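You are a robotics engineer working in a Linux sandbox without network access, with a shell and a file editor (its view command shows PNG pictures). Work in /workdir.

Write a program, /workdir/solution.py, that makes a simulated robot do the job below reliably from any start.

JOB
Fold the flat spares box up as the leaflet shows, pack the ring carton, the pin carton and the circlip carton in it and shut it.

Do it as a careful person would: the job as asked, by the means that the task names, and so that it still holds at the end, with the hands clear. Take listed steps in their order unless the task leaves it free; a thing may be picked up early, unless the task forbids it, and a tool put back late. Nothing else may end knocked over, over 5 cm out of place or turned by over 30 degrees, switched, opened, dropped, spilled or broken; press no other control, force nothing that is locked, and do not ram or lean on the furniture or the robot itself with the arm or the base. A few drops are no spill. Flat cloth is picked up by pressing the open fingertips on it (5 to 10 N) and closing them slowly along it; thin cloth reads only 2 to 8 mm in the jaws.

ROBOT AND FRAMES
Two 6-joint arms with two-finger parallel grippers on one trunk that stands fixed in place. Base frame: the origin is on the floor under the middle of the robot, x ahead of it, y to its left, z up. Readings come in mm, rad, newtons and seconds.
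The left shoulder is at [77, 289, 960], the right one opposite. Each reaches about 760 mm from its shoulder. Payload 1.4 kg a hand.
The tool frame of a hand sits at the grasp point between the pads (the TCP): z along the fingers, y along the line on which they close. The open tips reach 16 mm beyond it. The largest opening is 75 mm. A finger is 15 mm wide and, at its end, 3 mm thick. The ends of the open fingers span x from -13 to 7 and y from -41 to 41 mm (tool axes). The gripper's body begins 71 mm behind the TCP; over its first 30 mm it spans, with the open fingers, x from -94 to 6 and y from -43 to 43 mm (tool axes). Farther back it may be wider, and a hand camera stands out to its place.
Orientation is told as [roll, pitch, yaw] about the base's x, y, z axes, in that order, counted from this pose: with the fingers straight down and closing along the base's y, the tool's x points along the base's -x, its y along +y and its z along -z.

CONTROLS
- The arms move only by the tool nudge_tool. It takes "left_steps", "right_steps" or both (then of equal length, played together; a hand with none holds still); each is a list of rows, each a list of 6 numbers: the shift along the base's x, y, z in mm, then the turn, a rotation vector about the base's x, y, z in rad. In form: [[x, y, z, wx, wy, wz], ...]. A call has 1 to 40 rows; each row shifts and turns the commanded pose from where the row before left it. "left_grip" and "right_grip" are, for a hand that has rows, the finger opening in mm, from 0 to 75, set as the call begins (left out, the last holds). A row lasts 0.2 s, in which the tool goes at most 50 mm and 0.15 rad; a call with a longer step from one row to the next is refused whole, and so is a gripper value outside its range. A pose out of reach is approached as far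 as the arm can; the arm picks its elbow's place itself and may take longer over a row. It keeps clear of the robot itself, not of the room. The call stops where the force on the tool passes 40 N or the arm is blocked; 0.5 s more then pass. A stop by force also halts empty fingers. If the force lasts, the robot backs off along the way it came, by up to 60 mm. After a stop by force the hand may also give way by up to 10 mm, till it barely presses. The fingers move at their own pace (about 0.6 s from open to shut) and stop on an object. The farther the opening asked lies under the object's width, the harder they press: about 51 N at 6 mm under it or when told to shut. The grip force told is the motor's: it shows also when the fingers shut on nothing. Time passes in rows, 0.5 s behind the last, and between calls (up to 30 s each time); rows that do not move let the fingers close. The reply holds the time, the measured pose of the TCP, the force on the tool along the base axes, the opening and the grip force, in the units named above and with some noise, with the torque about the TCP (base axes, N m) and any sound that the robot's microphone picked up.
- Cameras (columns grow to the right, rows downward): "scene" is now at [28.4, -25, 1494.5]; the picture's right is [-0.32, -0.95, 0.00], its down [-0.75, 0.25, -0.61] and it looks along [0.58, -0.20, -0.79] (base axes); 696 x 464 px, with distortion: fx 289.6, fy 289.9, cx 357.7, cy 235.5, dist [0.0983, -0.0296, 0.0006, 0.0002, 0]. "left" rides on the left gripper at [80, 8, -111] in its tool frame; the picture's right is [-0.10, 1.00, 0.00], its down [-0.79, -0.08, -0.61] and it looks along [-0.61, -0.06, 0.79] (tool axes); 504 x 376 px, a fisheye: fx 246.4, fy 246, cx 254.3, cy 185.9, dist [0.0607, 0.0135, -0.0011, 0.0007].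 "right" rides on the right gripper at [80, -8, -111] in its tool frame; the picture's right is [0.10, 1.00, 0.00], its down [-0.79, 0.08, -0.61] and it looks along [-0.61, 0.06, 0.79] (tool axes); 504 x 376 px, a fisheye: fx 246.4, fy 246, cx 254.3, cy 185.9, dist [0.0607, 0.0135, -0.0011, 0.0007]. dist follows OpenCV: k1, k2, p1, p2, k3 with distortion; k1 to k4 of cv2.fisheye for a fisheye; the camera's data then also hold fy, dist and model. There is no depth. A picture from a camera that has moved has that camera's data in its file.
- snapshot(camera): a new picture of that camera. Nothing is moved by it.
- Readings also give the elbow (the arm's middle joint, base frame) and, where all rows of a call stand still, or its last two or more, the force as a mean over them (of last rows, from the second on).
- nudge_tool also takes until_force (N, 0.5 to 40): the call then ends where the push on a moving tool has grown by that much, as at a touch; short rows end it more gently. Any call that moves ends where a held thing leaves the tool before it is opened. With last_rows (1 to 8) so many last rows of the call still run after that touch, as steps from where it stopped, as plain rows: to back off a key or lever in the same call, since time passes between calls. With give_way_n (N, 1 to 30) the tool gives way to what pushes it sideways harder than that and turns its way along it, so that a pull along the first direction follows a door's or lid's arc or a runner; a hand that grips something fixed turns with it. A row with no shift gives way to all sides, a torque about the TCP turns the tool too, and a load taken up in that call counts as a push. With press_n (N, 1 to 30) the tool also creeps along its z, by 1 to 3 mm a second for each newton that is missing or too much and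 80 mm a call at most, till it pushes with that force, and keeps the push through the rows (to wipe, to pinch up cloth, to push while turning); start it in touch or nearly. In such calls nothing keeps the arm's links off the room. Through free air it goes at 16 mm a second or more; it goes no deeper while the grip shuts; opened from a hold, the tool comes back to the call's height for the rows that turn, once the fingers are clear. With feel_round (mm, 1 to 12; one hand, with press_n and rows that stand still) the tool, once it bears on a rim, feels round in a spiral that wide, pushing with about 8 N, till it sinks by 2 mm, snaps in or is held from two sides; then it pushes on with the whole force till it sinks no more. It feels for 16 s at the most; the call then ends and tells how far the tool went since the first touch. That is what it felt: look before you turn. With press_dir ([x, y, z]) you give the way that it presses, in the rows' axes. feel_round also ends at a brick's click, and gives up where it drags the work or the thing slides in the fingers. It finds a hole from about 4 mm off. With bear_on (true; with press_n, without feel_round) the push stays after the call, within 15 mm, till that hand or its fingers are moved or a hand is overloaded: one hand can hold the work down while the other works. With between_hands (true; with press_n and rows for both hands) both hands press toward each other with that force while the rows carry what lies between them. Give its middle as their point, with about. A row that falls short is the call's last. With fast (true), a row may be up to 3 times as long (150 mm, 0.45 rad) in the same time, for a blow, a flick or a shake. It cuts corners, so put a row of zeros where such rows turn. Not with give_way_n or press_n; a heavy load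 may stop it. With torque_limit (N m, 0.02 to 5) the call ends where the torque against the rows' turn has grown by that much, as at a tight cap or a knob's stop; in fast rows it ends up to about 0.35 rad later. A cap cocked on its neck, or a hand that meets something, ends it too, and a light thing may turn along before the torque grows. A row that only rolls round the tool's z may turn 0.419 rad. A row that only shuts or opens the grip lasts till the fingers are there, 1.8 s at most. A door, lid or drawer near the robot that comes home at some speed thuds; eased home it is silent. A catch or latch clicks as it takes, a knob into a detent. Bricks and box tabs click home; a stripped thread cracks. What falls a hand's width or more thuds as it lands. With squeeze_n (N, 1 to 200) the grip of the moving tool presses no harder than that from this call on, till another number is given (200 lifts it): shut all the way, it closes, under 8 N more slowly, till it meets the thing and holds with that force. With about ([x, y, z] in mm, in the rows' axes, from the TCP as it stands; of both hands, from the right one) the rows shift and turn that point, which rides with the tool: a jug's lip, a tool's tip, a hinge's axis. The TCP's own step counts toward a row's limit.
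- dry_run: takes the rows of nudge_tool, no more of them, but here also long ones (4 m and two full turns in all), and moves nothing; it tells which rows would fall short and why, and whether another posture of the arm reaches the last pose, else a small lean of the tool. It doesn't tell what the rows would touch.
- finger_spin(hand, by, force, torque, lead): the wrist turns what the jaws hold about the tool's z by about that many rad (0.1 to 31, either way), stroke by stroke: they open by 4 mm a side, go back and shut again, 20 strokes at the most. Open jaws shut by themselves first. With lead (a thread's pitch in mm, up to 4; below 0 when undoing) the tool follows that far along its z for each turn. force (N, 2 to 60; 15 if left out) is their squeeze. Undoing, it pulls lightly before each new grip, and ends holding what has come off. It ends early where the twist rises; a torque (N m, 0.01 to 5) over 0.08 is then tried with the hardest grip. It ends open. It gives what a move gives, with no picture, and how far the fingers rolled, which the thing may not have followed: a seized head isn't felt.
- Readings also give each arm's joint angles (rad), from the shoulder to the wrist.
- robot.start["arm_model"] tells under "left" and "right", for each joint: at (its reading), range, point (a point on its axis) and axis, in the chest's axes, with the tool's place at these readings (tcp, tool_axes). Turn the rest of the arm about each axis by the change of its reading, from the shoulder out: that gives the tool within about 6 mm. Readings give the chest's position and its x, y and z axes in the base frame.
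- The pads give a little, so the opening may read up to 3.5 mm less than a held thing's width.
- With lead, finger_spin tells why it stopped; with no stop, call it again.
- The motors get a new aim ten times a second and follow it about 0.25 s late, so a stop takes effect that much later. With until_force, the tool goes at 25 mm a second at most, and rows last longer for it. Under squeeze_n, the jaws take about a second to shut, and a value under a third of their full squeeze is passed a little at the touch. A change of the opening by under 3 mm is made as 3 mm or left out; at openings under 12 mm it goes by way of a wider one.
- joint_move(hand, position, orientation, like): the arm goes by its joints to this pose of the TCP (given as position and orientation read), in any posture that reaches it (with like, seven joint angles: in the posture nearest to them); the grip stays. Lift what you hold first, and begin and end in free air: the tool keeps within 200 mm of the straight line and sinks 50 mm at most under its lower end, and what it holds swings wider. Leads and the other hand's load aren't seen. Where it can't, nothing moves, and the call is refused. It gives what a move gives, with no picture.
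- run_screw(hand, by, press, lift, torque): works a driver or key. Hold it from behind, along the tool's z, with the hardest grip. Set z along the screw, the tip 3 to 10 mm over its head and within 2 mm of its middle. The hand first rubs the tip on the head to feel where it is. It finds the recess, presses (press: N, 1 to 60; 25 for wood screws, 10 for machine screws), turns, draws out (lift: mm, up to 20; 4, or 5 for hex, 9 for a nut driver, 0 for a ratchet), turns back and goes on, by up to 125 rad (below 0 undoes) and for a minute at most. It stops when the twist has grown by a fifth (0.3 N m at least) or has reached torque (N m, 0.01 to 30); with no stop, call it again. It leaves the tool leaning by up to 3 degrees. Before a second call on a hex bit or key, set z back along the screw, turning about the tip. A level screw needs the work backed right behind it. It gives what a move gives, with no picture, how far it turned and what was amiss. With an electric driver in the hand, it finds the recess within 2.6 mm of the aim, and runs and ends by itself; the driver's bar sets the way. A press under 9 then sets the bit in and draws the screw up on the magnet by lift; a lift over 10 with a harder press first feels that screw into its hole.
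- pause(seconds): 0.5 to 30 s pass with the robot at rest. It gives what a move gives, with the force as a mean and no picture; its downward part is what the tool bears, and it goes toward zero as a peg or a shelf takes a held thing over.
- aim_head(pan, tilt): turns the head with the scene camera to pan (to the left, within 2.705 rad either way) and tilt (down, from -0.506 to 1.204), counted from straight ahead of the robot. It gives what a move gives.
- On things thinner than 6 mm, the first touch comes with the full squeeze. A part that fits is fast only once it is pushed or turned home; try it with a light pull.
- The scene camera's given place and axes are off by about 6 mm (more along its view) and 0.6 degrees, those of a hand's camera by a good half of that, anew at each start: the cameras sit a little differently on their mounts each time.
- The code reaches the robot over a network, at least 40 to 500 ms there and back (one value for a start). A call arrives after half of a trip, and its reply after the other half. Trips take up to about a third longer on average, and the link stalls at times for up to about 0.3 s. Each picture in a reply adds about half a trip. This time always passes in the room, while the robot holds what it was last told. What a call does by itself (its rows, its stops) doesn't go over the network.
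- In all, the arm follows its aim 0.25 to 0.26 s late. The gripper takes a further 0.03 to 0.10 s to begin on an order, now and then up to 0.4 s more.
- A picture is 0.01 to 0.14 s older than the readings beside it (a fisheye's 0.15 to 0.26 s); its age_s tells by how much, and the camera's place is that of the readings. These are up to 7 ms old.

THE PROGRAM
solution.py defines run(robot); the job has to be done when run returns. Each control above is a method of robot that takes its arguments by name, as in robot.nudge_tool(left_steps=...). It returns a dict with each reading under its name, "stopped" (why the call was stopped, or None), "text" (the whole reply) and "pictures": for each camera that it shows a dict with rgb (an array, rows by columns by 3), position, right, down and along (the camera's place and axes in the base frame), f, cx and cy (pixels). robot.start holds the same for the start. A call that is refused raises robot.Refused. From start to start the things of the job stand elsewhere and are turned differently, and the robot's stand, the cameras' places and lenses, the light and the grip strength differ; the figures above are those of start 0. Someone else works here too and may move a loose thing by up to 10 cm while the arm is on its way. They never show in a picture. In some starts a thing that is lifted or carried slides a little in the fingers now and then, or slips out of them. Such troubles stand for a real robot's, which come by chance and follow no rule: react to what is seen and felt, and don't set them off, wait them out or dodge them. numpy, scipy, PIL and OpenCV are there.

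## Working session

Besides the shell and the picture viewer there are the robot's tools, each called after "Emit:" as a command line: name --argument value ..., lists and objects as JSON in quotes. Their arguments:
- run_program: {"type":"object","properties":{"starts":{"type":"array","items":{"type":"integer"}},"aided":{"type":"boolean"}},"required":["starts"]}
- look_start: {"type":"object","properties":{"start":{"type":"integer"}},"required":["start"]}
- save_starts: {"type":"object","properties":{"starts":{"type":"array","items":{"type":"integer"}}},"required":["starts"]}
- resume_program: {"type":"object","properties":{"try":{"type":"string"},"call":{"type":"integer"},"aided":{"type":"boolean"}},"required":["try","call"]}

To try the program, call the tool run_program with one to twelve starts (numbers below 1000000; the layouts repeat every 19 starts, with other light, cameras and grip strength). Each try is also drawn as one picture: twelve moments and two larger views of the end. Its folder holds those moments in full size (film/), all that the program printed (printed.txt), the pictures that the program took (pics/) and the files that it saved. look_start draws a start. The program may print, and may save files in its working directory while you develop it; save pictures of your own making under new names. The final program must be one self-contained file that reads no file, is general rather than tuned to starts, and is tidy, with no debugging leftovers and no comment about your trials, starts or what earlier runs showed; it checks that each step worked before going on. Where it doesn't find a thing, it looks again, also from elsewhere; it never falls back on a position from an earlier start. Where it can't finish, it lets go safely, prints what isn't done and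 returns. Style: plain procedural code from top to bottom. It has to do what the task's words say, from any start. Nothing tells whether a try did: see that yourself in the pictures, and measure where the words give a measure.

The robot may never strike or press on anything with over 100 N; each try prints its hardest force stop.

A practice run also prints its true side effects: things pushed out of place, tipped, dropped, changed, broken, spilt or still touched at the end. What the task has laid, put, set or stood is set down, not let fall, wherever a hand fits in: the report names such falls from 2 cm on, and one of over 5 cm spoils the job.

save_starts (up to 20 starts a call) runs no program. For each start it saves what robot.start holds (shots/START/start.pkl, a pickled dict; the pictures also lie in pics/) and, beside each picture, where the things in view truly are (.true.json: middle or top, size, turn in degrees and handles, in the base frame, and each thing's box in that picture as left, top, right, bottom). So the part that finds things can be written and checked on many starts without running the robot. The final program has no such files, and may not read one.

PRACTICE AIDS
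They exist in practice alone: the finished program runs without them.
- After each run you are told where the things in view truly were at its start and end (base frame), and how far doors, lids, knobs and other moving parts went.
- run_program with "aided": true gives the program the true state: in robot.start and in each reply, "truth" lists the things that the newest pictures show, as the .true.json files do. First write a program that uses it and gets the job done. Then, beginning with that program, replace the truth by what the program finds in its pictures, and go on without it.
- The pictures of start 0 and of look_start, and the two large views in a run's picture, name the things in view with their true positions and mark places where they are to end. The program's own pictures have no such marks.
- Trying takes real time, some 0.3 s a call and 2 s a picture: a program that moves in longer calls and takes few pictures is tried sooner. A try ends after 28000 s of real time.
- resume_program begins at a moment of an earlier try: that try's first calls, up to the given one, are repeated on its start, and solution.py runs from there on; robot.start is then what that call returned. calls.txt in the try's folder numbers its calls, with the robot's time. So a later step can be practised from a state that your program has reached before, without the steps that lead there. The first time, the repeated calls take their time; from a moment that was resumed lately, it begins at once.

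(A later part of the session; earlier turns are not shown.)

```bash
cd /workdir && ls src dev && wc -l src/*.py && cat src/k_walls.py
```

```text
dev:
a1.py
all.py
blocked.py
bodyfit.py
bodyfit2.py
calls.py
common.py
detect.py
detect2.py
dry.py
ed.py
errfit.py
exp1.py
exp2.py
exp3.py
fing.py
flatfit.py
front.py
geo.py
kin.py
lagfit.py
leads.py
lib.py
lidlib.py
lifts.py
maps.py
mont.py
offline.py
plans.py
pry.py
rate.py
rect.py
refine.py
scan.py
sides.py
sil.py
slip.py
src_old
src_old2
stiff.py
top.py
trace.py
x1.py
x2.py
x3.py
x4.py
x5.py
x6.py
x7.py
x8.py
x9.py
y1.py
y2.py
y3.py
y4.py
y5.py
y6.py
y7.py
y8.py
y9.py
z1.py
z2.py

src:
a_base.py
b_state.py
c_vision.py
d_things.py
e_motion.py
f_clear.py
g_survey.py
h_hold.py
i_fold.py
i_pry.py
j_slide.py
k_walls.py
l_lid.py
m_pack.py
n_shut.py
z_dev.py
   303 src/a_base.py
   217 src/b_state.py
   258 src/c_vision.py
   155 src/d_things.py
   196 src/e_motion.py
   205 src/f_clear.py
   134 src/g_survey.py
   174 src/h_hold.py
   269 src/i_fold.py
    74 src/i_pry.py
   180 src/j_slide.py
   244 src/k_walls.py
   185 src/l_lid.py
   191 src/m_pack.py
   194 src/n_shut.py
    90 src/z_dev.py
  3069 total
# ---------------------------------------------------------------- walls and ears

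FLAT_STANDS = [(420, 50, 0)]  # x, y and yaw (degrees) at which the hands get at the flat box well


def pry_move(crease, panel, spots, tops, squeeze):
    """tops are the tilts (degrees) to which the hand may go, the best first."""
    return SimpleNamespace(planner=plan_pry, player=pry_edge, liked=FLAT_STANDS, fair=3.3, crease=crease, panel=panel,
                           spots=np.array(spots, float), tops=np.array(tops) * DEG, squeeze=squeeze)


def lift_move(crease, panel, spots, rise, giving=None, stride=10):
    return SimpleNamespace(planner=plan_lift, player=lift_edge, liked=FLAT_STANDS, fair=3.5, support="floor",
                           crease=crease, panel=panel, spots=np.array(spots, float), rise=rise * DEG,
                           giving=giving or {}, stride=stride)


def stroke_move(panel, keys, pushes, spots, depth, by_tip=0, stride=24, thrust=0, extra=1.2, back=0.25, rise=0):
    """keys are the crease angles that the stroke passes, pushes the forces there."""
    return SimpleNamespace(planner=plan_stroke, player=play_stroke, liked=FLAT_STANDS, fair=3.5, support="floor",
                           panel=panel, keys=keys, pushes=pushes, spots=np.array(spots, float),
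                           outward=np.sign(spots[0][0]) * EX, depth=depth, by_tip=by_tip, stride=stride,
                           thrust=thrust, extra=extra, back=back, rise=rise)


def side_move(job, s):
    name = "side" + TAG[s]
    now, spots = fold(job, name), [(s * 144.6, v) for v in (0, -45, 45)]
    if now < 3 * DEG:
        return pry_move(name, name, [(s * 144.6, v) for v in (0, -35, 35)], [36, 24], 12)
    if now < 28 * DEG:
        return lift_move(name, name, spots, 68)
    return stroke_move(name, [{name: now}, {name: 134 * DEG}], [3, 3.4], spots, 11, stride=18, thrust=1, extra=2.2, rise=35)


def raise_sides(job):
    for s in sorted(TAG, key=lambda s: plan_pry(job, side_move(job, s)).total):
        name, misses = "side" + TAG[s], 0
        while fold(job, name) < 70 * DEG:
            if misses > 4:
                raise Failed("a side wall does not stand up")
            before = fold(job, name)
            try_move(job, side_move(job, s), misses)
            misses += fold(job, name) < before + 5 * DEG


def ear_move(job, end, s, attempt):
    name, wall = end + " ear" + TAG[s], "side" + TAG[s]
    now, upright = fold(job, name), fold(job, wall)
    keys = [{name: now, wall: upright},
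            {name: now + 20 * DEG, wall: max(upright, 88 * DEG) if now < 40 * DEG else upright},
            {name: max(90 * DEG, now + 25 * DEG), wall: upright},
            {name: min(132 + 10 * attempt, 150) * DEG, wall: upright - 5 * DEG}]
    return stroke_move(name, keys, [0.9] * 4, [(s * 141, 114.3 * (1 if end == "back" else -1))], 27, by_tip=3, back=0.3)


def fold_ears(job):
    for end in ("front", "back"):
        for s in TAG:
            for attempt in range(6):
                if fold(job, end + " ear" + TAG[s]) > 65 * DEG:
                    break
                try_move(job, ear_move(job, end, s, attempt), attempt)
            else:
                raise Failed("an ear does not stay folded in")
    for s in TAG:
        name = "side" + TAG[s]
        if fold(job, name) < 72 * DEG:
            spots = [(s * 144.6, v) for v in (0, -30, 30)]
            try_move(job, stroke_move(name, [{name: fold(job, name)}, {name: 92 * DEG}], [1, 1.5], spots, 11, extra=1), 0)


def front_move(job, attempt):
    spots = [(u, -170.6) for u in (0, -15, 15)]
    if place(present_panels(job)[INDEX["inner"]], [*spots[0], 0])[2] > job.x[2] + 3:
        return lift_move("front", "inner", spots, 58)
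    if attempt % 3 == 2:
        return lift_move("front", "inner", spots, 36)
    return pry_move("rim", "inner", spots, [30, 22], 14)


def raise_front(job):
    for attempt in range(9):
        if fold(job, "front") > 24 * DEG:
            return
        try_move(job, front_move(job, attempt), max(attempt - 1, 0))
    raise Failed("the front wall does not come up")


# ---------------------------------------------------------------- rolling the inner wall over

ROLL_OPENING = 66.0


def roll_track(job, stages, sizes, u):
    """The track on which a fingertip curls the inner front wall over."""
    poses = [stage[INDEX["inner"]] for stage in stages]
    normals = np.array([pose[1][:, 2] for pose in poses])
    points = np.array([place(pose, [u, -158, -HALF_CARD]) for pose in poses])
    back = np.clip(normals @ box_pose(job.x)[1][:, 1], 0, 1)[:, None]
    return SimpleNamespace(points=points - normals * back * (2.5 + 3 * back ** 4), normals=normals,
                           forces=sizes[:, None] * normals, steering=0.1)


def plan_roll(job, move):
    inward = box_pose(job.x)[1][:, 1]
    stages, sizes = stroke_stages(job, move, 6)
    choices = tool_choices(heading_of(inward), [0], np.arange(-45, 46, 7.5), [90, 270], False)
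    tips = lowest_point(choices) * [1, 0, 1] + np.sign(choices[:, :, 1] @ inward)[:, None] * EY * ROLL_OPENING / 2
    tips[np.abs(choices[:, 2, 0]) < 0.01, 0] = TIP[0]
    options = []
    for u in (0, -12, 12):
        track = roll_track(job, stages, sizes, u)
        points = np.vstack([track.points, in_box(job, [[u, -32, 52], [u, -46, 6]])])
        forces = np.vstack([track.forces, -14 * EZ, -4 * EZ])
        rots = np.repeat(choices[:, None], len(points), 1)
        positions = points - np.einsum("nkij,nj->nki", rots, tips)
        for hand in HANDS:
            rated = path_costs(job, hand, positions, rots, ROLL_OPENING, stages, forces, ["inner", "rim"], FINGER_SIDE != 0)
            rated.costs += 3 * (1 + choices[rated.keep, 2, 2]) + 0.01 * abs(u)
            options += [SimpleNamespace(hand=hand, cost=rated.costs[i], balls=rated.balls[i], aimed=rated.aimed[i],
                                        rot=choices[rated.keep[i]], tip=tips[rated.keep[i]], at=u,
                                        points=track.points, forces=track.forces) for i in best_few(rated, 5)]
    return pair_up(job, options, "floor", stages)


def box_tip(job, plan):
    return local(box_pose(job.x), tip_place(job, plan.hand, plan.tip))


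def lean_on(job, plan, point, force, rows=5):
    """Takes the plan's tip to a point, while its push changes to force (both in the box frame)."""
    forces = np.linspace(plan.force, box_pose(job.x)[1] @ force, rows + 1)[1:]
    points = np.linspace(tip_place(job, plan.hand, plan.tip), in_box(job, point), rows + 1)[1:]
    plan.force = forces[-1]
    through(job, plan.hand, points, plan.rot, plan.tip, forces, forces)


def capture_ears(job, plan):
    """Eases and presses the inner wall by turns till it has drawn the side walls in and slips past the ears."""
    for _ in range(8):
        if box_tip(job, plan)[2] < 42:
            return
        lean_on(job, plan, [plan.at, -41, box_tip(job, plan)[2] + 4], [0, 0, 0])
        wait(job, 1)
        lean_on(job, plan, [plan.at, -39, min(box_tip(job, plan)[2], 56) - 3], [0, -3, -14])
        for _ in range(3):
            if box_tip(job, plan)[2] > 42:
                wait(job, 4)
    raise Failed("the inner wall does not go down")


def pinch_rolled(job, plan):
    """Shuts the jaws on the inner and the front wall. Tells whether they have come together."""
    hand, arm, middle = plan.hand, job.arms[plan.hand], plan.tip * [1, 0, 1]
    lean_on(job, plan, [plan.at, -47, 24], [0, -4, -3])
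    arm.gripping = True
    for opening, squeeze, height in ((28, 20, 24), (16, 30, 22), (16, 20, 6), (0, 35, 5), (0, 50, 5), (0, 50, 12)):
        path = line(tool_pose(job, hand), at_tip(in_box(job, [plan.at, -68, height]), plan.rot, middle), tip=middle, rows=5)
        follow(job, {hand: path}, {hand: opening}, rest=3, squeeze_n=squeeze)
        if arm.opening < 13:
            return arm.opening > 5
        if arm.opening > opening + 22:
            break
    return False


def roll_over(job, move, plan):
    """Curls the inner wall over with one finger of the open hand, and pinches it against the front wall."""
    hand, rot, tip = plan.hand, plan.rot, plan.tip
    take_hold(job, plan)
    behind = plan.points[0] - 12 * unit(plan.forces[0] * [1, 1, 0])
    travel(job, hand, at_tip(behind + 20 * EZ, rot, tip), ROLL_OPENING)
    glance(job, hand)
    move.keys[0] = {name: fold(job, name) for name in move.keys[0]}
    track = roll_track(job, *stroke_stages(job, move, 30), plan.at)
    inward = box_pose(job.x)[1][:, 1]
    through(job, hand, [track.points[0] - a * inward + b * EZ for a, b in ((14, 10), (12, 0), (5, 0), (0, 0))], rot, tip)
    for name, angle in (("front", 55), ("rim", 45), ("inner", 25)):
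        expect(job, name, angle * DEG, 25 * DEG)
    plan.force = push_along(job, plan, track, 14, 1, 16)[1]
    capture_ears(job, plan)
    if not pinch_rolled(job, plan):
        open_jaws(job, hand, WIDE)
        raise Failed("the inner wall was not caught")
    for name, angle in (("front", 90), ("rim", 78), ("inner", 101), ("side-", 88.5), ("side+", 88.5),
                        ("front ear-", 90), ("front ear+", 90)):
        expect(job, name, angle * DEG, 2 * DEG)
    stand_off(job, hand, 68)
    press_tabs(job, hand, rot)


def press_tabs(job, hand, rot):
    """Presses on the rim till both tabs have clicked home."""
    plan = SimpleNamespace(hand=hand, rot=rot, tip=lowest_point(rot), force=np.zeros(3))
    slide(job, hand, at_tip(in_box(job, [0, -67, 72]), rot, plan.tip), 12, grip=0, tip=plan.tip, rest=2)
    glance(job, hand)
    for u in (0, -25, 25):
        lean_on(job, plan, [u, -67.5, 62], [0, 0, 0])
        lean_on(job, plan, [u, -67.5, 56], [0, 0, 0], 2)
        for force in (3, 8, 14, 20):
            lean_on(job, plan, [u, -67.5, 50], [0, 0, -force])
            if job.clicks >= 2 and force > 3:
                break
        lean_on(job, plan, [u, -67.5, 52], [0, 0, 0])
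        lean_on(job, plan, [u, -67.5, 72], [0, 0, 0])
        if job.clicks >= 2:
            break
    glance(job, hand)
    job.locked = job.clicks >= 2 and fold(job, "front") > 84 * DEG


def roll_move(job):
    names = ("front", "rim", "inner")
    keys = [{name: fold(job, name) for name in names}]
    keys += [{name: max(angle * DEG, fold(job, name)) for name, angle in zip(names, angles)}
             for angles in ((90, 6, 5), (94, 30, 14), (94, 58, 20))]
    return SimpleNamespace(planner=plan_roll, player=roll_over, liked=FLAT_STANDS, fair=3.5, panel="inner", keys=keys,
                           pushes=[0.5, 2.3, 4.5, 6])


def lock_front(job):
    job.clicks = 0
    for attempt in range(5):
        raise_front(job)
        try_move(job, roll_move(job), attempt)
        if job.locked:
            return
    raise Failed("the inner wall's tabs have not clicked home")


def back_ear_move(job, s):
    name = "back ear" + TAG[s]
    keys = [{name: fold(job, name)}, {name: 110 * DEG}, {name: 155 * DEG}]
    return stroke_move(name, keys, [0.4, 0.9, 1], [(s * 141, 110.3)], 20, back=0.2)


def square_back_ears(job):
    for s in TAG:
        for attempt in range(2):
            if fold(job, "back ear" + TAG[s]) < 84 * DEG:
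                try_move(job, back_ear_move(job, s), attempt)
```

```bash
cd /workdir && cat src/e_motion.py src/j_slide.py
```

```text
# ---------------------------------------------------------------- moving

ROW_SHIFT, ROW_TURN = 46.0, 0.14
MOST_LEAD = 84.0  # how far the motors' aim may lie beyond the hand before the arm counts as blocked


def lead_size(leads):
    """A lead counts for more if it is upward."""
    return np.linalg.norm(leads + 20 * EZ, axis=-1)


def lead_joints(job, hand, path):
    """Aims that make the joints follow path in spite of their friction, and the way each last went."""
    arm = job.arms[hand]
    lag = joint_lag(job, hand, path)
    play = arm_errors(job, hand)[0][5]
    before, way = arm.q + play * arm.way - JOINT_FLEX * joint_strain(job, hand), arm.way.copy()
    aims = []
    for q, dead in zip(path, lag):
        way = np.clip(way + (q - before) / 0.0015, -1, 1)
        aims.append(q + way * (dead - play))
        before = q
    return np.array(aims), way


def rows_for(hand, aims):
    """Splits each step between aims so that no row is too long. Returns the number of rows for each step."""
    position, rot = chain(hand, aims)[:2]
    shift = np.linalg.norm(np.diff(position, axis=0), axis=1)
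    angle = np.linalg.norm(turn_between(rot[:-1], rot[1:]), axis=1)
    return np.maximum(np.ceil(np.maximum(shift / ROW_SHIFT, angle / ROW_TURN) * 1.04), 1).astype(int)


def send(job, aims, grips=None, rest=0, **options):
    """Plays joint aims (the same number for each hand named). Returns why it stopped early, or None."""
    aims = {hand: np.vstack([job.arms[hand].aim, a, np.repeat(a[-1:], rest, 0)]) for hand, a in aims.items()}
    parts = np.max([rows_for(hand, a) for hand, a in aims.items()], 0)
    times = np.r_[0, np.concatenate([k + np.arange(1, n + 1) / n for k, n in enumerate(parts)])]
    for first in range(0, len(times) - 1, 40):
        call = dict(options)
        for hand in aims:
            some = between(aims[hand], times[first:first + 41])
            position, rot = chain(hand, some)[:2]
            rows = np.hstack([np.diff(position, axis=0), turn_between(rot[:-1], rot[1:])])
            call[hand + "_steps"] = rows.round(6).tolist()
            if first == 0 and grips and grips.get(hand) is not None:
                call[hand + "_grip"] = float(grips[hand])
            job.arms[hand].aim = some[-1]
        reply = job.robot.nudge_tool(**call)
        take_reply(job, reply)
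        if reply["stopped"] or "out of reach" in reply["text"]:
            for hand in aims:
                job.arms[hand].aim, job.arms[hand].lost = job.arms[hand].q.copy(), 0.03
            return reply["stopped"] or "out of reach"
    return None


def within_lead(hand, q, aims, offsets, most=MOST_LEAD):
    """The aims with as much of the offsets as keeps them near enough to the joints q."""
    shares = np.linspace(1, 0, 26)[:, None, None]
    sizes = lead_size(chain(hand, aims + shares * offsets)[0] - chain(hand, q)[0])
    return aims + shares[np.argmax((sizes < most) | (shares[..., 0] == 0), 0), 0] * offsets


def follow(job, paths, grips=None, rest=0, free=False, pushes=None, beside=None, **options):
    """Moves true hands through poses, one for each row. With free, nothing touches them at the end."""
    aims, ways, starts = dict(beside or {}), {}, {}
    for hand, (positions, rots) in paths.items():
        q, room = motor_joints(job, hand, positions, rots)
        if room.min() < -0.03:
            raise Failed(f"the {hand} hand cannot reach where it is needed")
        aims[hand], ways[hand] = lead_joints(job, hand, q)
        if pushes and hand in pushes:
            aims[hand] = within_lead(hand, q, aims[hand], push_offset(hand, q, pushes[hand]))
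        aims[hand] = np.clip(aims[hand], JOINT_LOW + 0.005, JOINT_HIGH - 0.005)
        starts[hand] = np.vstack([job.arms[hand].q, q])
    stopped = send(job, aims, grips, rest, **options)
    for hand in paths:
        job.arms[hand].way = ways[hand]
        if free and not stopped:
            learn_lag(job, hand, starts[hand])
    return stopped


def learn_lag(job, hand, path):
    """After a free move, corrects the aim that the robot is thought to hold, by where the joints came to rest."""
    arm = job.arms[hand]
    went = np.array([(path[-1] - path[k]) * arm.way for k in range(max(len(path) - 4, 0), len(path) - 1)]).max(0)
    clear = went > 0.006 + 2 * (arm.lost > 0.01) * JOINT_LAG
    lag = joint_lag(job, hand, arm.q)
    miss = (arm.aim - arm.q - arm.way * lag) * clear
    gain = arm.lost ** 2 / (arm.lost ** 2 + 0.003 ** 2)
    arm.aim = arm.aim - gain * miss
    arm.lag_scale = np.clip(arm.lag_scale + 0.08 * (1 - gain) * miss * arm.way / lag, 0.6, 1.6)
    arm.lost = np.hypot(np.sqrt(1 - gain * clear) * arm.lost, 0.0005)


def push_offset(hand, q, pushes):
    """How far beyond q the joints have to be aimed for the fingertips to press with these forces (N).

    Three more columns, if there are any, give a moment (N mm).
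    """
    pushes = np.asarray(pushes, float)[..., None, :]
    position, rot, points, axes = chain(hand, q)
    torques = (np.cross(axes, (position + rot @ TIP)[..., None, :] - points) * pushes[..., :3]).sum(-1)
    if pushes.shape[-1] > 3:
        torques = torques + (axes * pushes[..., 3:]).sum(-1)
    return torques / 1000 * (1 / JOINT_STIFFNESS + JOINT_FLEX)


def line(start, end, step=25.0, tip=TIP, rows=None):
    """Poses from start (left out) to end that move the point tip along a straight line."""
    a, b = place(start, tip), place(end, tip)
    rotvec = turn_between(start[1], end[1])
    rows = rows or int(max(np.linalg.norm(b - a) / step, np.linalg.norm(rotvec) / min(step / 220, 0.11))) + 1
    share = np.arange(1, rows + 1)[:, None] / rows
    rots = turn(share * rotvec) @ start[1]
    return a + share * (b - a) - rots @ tip, rots


def at_tip(point, rot, tip=TIP):
    return np.asarray(point, float) - rot @ tip, rot


def joined(*paths):
    return np.concatenate([p[0] for p in paths]), np.concatenate([p[1] for p in paths])


def settle(job, hand, pose, tip=TIP, within=1.2, tries=4):
    """Corrects a free hand till the point tip is where pose puts it."""
    for _ in range(tries):
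        if np.linalg.norm(tip_place(job, hand, tip) - place(pose, tip)) < within:
            break
        follow(job, {hand: line(tool_pose(job, hand), pose, tip=tip, rows=1)}, free=True)


def slide(job, hand, pose, step=25.0, grip=None, tip=TIP, free=True, **options):
    return follow(job, {hand: line(tool_pose(job, hand), pose, step, tip)}, {hand: grip}, free=free, **options)


def through(job, hand, points, rot, tip, forces=None, brace=None, **options):
    """Takes the tool's point tip through points, one for each row, while the holding hand bears the forces brace."""
    points = np.asarray(points, float)
    path = (points - rot @ tip, np.broadcast_to(rot, (len(points), 3, 3)))
    helper, beside = job.arms[OTHER[hand]], {}
    if brace is not None and helper.holds is not None:
        offsets = push_offset(OTHER[hand], helper.q, np.asarray(brace) * [-0.6, -0.6, 0])
        beside[OTHER[hand]] = within_lead(OTHER[hand], helper.q, helper.hold_aim, offsets, MOST_LEAD + 15)
    if follow(job, {hand: path}, pushes=None if forces is None else {hand: np.asarray(forces)}, beside=beside, **options):
        raise Failed(f"the {hand} hand was stopped at the box")


def wait(job, seconds):
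    take_reply(job, job.robot.pause(seconds=seconds))


def shut_jaws(job, hand, squeeze):
    """Grips with a squeeze (N). Returns the opening."""
    arm = job.arms[hand]
    arm.gripping = True
    send(job, {hand: arm.aim[None]}, {hand: 0}, rest=8, squeeze_n=squeeze)
    return arm.opening


def open_jaws(job, hand, opening):
    arm = job.arms[hand]
    for _ in range(3):
        send(job, {hand: arm.aim[None]}, {hand: opening}, rest=2, squeeze_n=200)
        if arm.opening > opening - 6:
            arm.gripping, arm.load = False, None
            return
    raise Failed(f"the {hand} hand does not open")


def tool_choices(toward, tilts, leans, twists, sift=True):
    """Rotations whose fingertips tilt toward a heading and lean across it (degrees)."""
    tilt, lean, twist = grid_points(tilts, leans, twists).T * DEG
    rots = spin(2, toward) @ spin(1, -tilt) @ spin(0, lean) @ spin(2, twist) @ DOWN
    return rots[rots[:, 2, 2] < -0.62] if sift else rots


def hand_rotation(heading, lean, lean_heading=None):
    """The fingers' tips lean toward lean_heading; upright, the camera looks toward heading."""
    lean_heading = heading if lean_heading is None else lean_heading
    return spin(2, lean_heading) @ spin(1, -np.asarray(lean)) @ spin(2, heading - np.asarray(lean_heading)) @ DOWN


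def bearing(hand, point):
    return heading_of(point[:2] - ARM_BASE[hand][:2])


def park_pose(hand):
    side = np.sign(ARM_BASE[hand][1])
    return np.array([310.0, side * 380, 1040.0]), hand_rotation(side * 0.3, 0.33)


# ---------------------------------------------------------------- sliding the box to where the hands can work

def stand_poses(job, stands):
    """Poses of the box for rows of x, y and yaw."""
    return np.concatenate([stands[..., :2], np.full_like(stands[..., :1], job.x[2])], -1), spin(2, stands[..., 2])


def stand_costs(job, stands):
    """Rates places for the box by its room from other things and by how well the table bears its floor."""
    poses = panel_poses((np.zeros(3), np.eye(3)), job.x[FOLDS])
    outline = np.vstack([place(pose, EDGES.at[EDGES.panel == k][::4]) for k, pose in enumerate(poses)])
    origins, rots = stand_poses(job, stands)
    points = origins[..., None, :] + turned(rots, outline)
    gaps = np.minimum(thing_gaps(job, points), block_gaps(SHELF_POSE, SHELF_HALF, points) - 10).min(-1)
    floor = origins[..., None, :] + turned(rots, grid_points([-WALL_U, WALL_U], [-WALL_V, WALL_V], [0]))
    return crowding(gaps, 8, 28) + 3 * (~on_table(job, floor)).sum(-1)


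def wall_pinches(job):
    """Spots and tool rotations, in the box frame, at which a standing wall can be pinched, and what they cost."""
    leans = np.arange(-40, 41, 10)
    if job.locked:
        walls = [(HOLD_SPOTS["front"][::2], tool_choices(np.pi / 2, [0], leans, [90, 270]))]
    else:
        walls = [(grid_points([s * (WALL_U + 24 / np.tan(fold(job, "side" + TAG[s])))], [-30, 0, 30], [24]),
                  tool_choices(heading_of(-s * EX), [12, 0, -10], leans, [90, 270]))
                 for s in (-1, 1) if fold(job, "side" + TAG[s]) > 62 * DEG]
    pairs = [(spot, rot) for spots, rots in walls for spot in spots for rot in rots]
    return np.reshape([p[0] for p in pairs], (-1, 3)), np.reshape([p[1] for p in pairs], (-1, 3, 3))


def slide_pieces(job, route):
    """Splits a route of the box into pieces that one pinch each can do. Returns None if it cannot be done."""
    spots, rots = wall_pinches(job)
    held = spots - np.einsum("nij,nj->ni", rots, lowest_point(rots) * [1, 0, 1])
    origins, axes = stand_poses(job, route)
    positions, turns = origins + np.einsum("kij,nj->nki", axes, held), axes @ rots[:, None]
    touched = FRONT_PANELS if job.locked else ("side-", "side+")
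    balls = arm_balls("left", np.zeros((len(rots), 6)), positions[:, 0], turns[:, 0], PINCH_OPENING)
    gaps = card_gaps(present_panels(job), balls, touched, FINGER_SIDE != 0)[:, :-len(LINK_BALLS)].min(1)
    costs = np.full((2,) + positions.shape[:2], np.inf)
    for i, hand in enumerate(HANDS):
        for k in range(len(route)):
            rated = path_costs(job, hand, positions[:, k, None], turns[:, k, None], PINCH_OPENING, [], np.zeros(3))
            costs[i, rated.keep, k] = rated.costs + (crowding(gaps, 3, 10) + 2 * (1 + rots[:, 2, 2]))[rated.keep]
    pieces, first = [], 0
    while first < len(route) - 1:
        worst = np.maximum.accumulate(costs[..., first:], -1)
        steps = (worst < 3).sum(-1) - 1
        if steps.max() < 1 or len(pieces) > 3:
            return None
        i, n = np.unravel_index(worst[..., steps.max()].argmin(), steps.shape)
        pieces.append(SimpleNamespace(hand=HANDS[i], spot=spots[n], rot=rots[n],
                                      route=route[first:first + steps.max() + 1]))
        first += steps.max()
    return pieces


def plan_slide(job, goal):
    """A clear way for the box to the place goal, as pieces, or None."""
    start, count = job.x[STAND], 120
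    moves = np.tile([*(goal - start)[:2], wrap(goal[2] - start[2])], (count, 1))
    if abs(moves[0, 2]) > 2:
        moves[::2, 2] -= np.sign(moves[0, 2]) * 2 * np.pi
    share = np.linspace(0, 1, int(np.linalg.norm(moves[0] * [1, 1, 300]) / 22) + 6)[:, None]
    bows = job.random.normal(0, 1, (2, count, 1, 3)) * np.linspace(0, 1, count)[:, None, None] * [80, 80, 0.3]
    routes = start + share * moves[:, None] + bows[0] * np.sin(np.pi * share) + bows[1] * np.sin(2 * np.pi * share) / 2
    crowded = stand_costs(job, routes)
    crowded = (crowded - crowded[0, 0] * (1 - share[:, 0]) ** 2).max(1)
    lengths = np.linalg.norm(np.diff(routes, axis=1) * [1, 1, 200], axis=-1).sum(1)
    for k in np.argsort(crowded + lengths / 200)[:3]:
        pieces = slide_pieces(job, routes[k]) if crowded[k] < 2.5 else None
        if pieces:
            return pieces
    return None


def slide_box(job, piece):
    """Pinches a wall and slides the box along a route."""
    hand = piece.hand
    park(job, OTHER[hand])
    pinch_wall(job, hand, piece.spot, box_pose(job.x)[1] @ piece.rot)
    tool, box, thickness = tool_pose(job, hand), box_pose(job.x), job.arms[hand].opening
    held = local(box, tool[0]), box[1].T @ tool[1]
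    share = np.linspace(0, 1, 2 * len(piece.route))
    route = between(piece.route, share * (len(piece.route) - 1))
    off = job.x[STAND] - route[0]
    origins, axes = stand_poses(job, route + np.outer(1 - share, [*off[:2], wrap(off[2])]))
    origins[:-1, 2] += 3
    stopped = follow(job, {hand: (origins + axes @ held[0], axes @ held[1])})
    tool = tool_pose(job, hand)
    rot = tool[1] @ held[1].T
    job.x[STAND] = *(tool[0] - rot @ held[0])[:2], heading_of(rot[:, 0])
    loosen(job, 6, 3 * DEG)
    if stopped or job.arms[hand].opening < thickness - 1.2:
        raise Failed("the box did not follow the hand")
    stand_off(job, hand)
    aim_head(job, heading_of(job.x))
    glance(job, hand)


def imagined(job, stand):
    """A copy of the job with the box at another place and both hands free."""
    trial = twin(job)
    trial.x[STAND] = stand
    trial.arms = {hand: SimpleNamespace(**{**vars(arm), "holds": None}) for hand, arm in job.arms.items()}
    return trial


def stands_to_try(job, liked):
    """Free places for the box, well apart, from those nearest to a liked one on.

    For a box whose lid lies to the right, the mirror images of the liked places count too.
    """
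    if np.cos(job.x[5]) < 0:
        liked = liked + [(x, -y, 180 - yaw) for x, y, yaw in liked]
    stands = grid_points(np.arange(260, 541, 15), np.arange(-300, 301, 15), np.arange(-180, 180, 7.5) * DEG)

    def apart(other):
        offsets = stands - other
        return np.hypot(np.hypot(offsets[:, 0], 0.6 * offsets[:, 1]), 130 * wrap(offsets[:, 2]))

    ranks = np.min([apart([x, y, yaw * DEG]) for x, y, yaw in liked], 0) + 0.12 * apart(job.x[STAND])
    nearest = np.argsort(ranks)[:4000]
    stands, ranks = stands[nearest], ranks[nearest]
    costs = stand_costs(job, stands)
    ranks = np.where(costs < 1.5, ranks + 25 * costs, np.inf)
    picks = []
    while len(picks) < 24 and np.isfinite(ranks.min()):
        picks.append(stands[ranks.argmin()])
        ranks[apart(picks[-1]) < 32] = np.inf
    return picks


def find_plan(job, move):
    """Plans a move. Where the hands cannot do it well, the box is first slid to a better place."""
    plan = move.planner(job, move)
    if plan.total > move.fair and len(wall_pinches(job)[0]):
        best, pieces = plan.total - 1, []
        for tried, stand in enumerate(stands_to_try(job, move.liked)):
            if best < move.fair - 1 + 0.15 * tried and pieces:
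                break
            total = move.planner(imagined(job, stand), move).total
            way = plan_slide(job, stand) if total < best else None
            if way:
                best, pieces = total, way
        for piece in pieces:
            slide_box(job, piece)
        if pieces:
            plan = move.planner(job, move)
    if plan is NO_PLAN:
        raise Failed("the hands cannot get at the box")
    return plan


def let_go(job):
    """Frees both hands, the one that holds the box down last, and parks them."""
    for hand in sorted(HANDS, key=lambda h: job.arms[h].holds is not None):
        if np.linalg.norm(tool_pose(job, hand)[0] - park_pose(hand)[0]) > 40:
            stand_off(job, hand, np.clip(job.x[2] + 72 - tip_place(job, hand)[2], 45, 75))
    for hand in sorted(HANDS, key=lambda h: -tool_pose(job, h)[0][2]):
        park(job, hand)


def try_move(job, move, attempt):
    """Plans and plays a move; later attempts go about it differently. After trouble it lets go and looks again."""
    job.variety, before = 0.5 * attempt, job.x[FOLDS].copy()
    job.tried = job.tried if attempt else []
    try:
        job.tried = job.tried + [find_plan(job, move)]
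        move.player(job, move, job.tried[-1])
    except (Failed, job.robot.Refused):
        let_go(job)
        doubt(job, PANELS[INDEX[move.panel]].line, 20 * DEG)
        look_again(job)
    if (job.x[FOLDS] - before).max() > 8 * DEG:
        job.tried = []
    job.variety = 0.0
```

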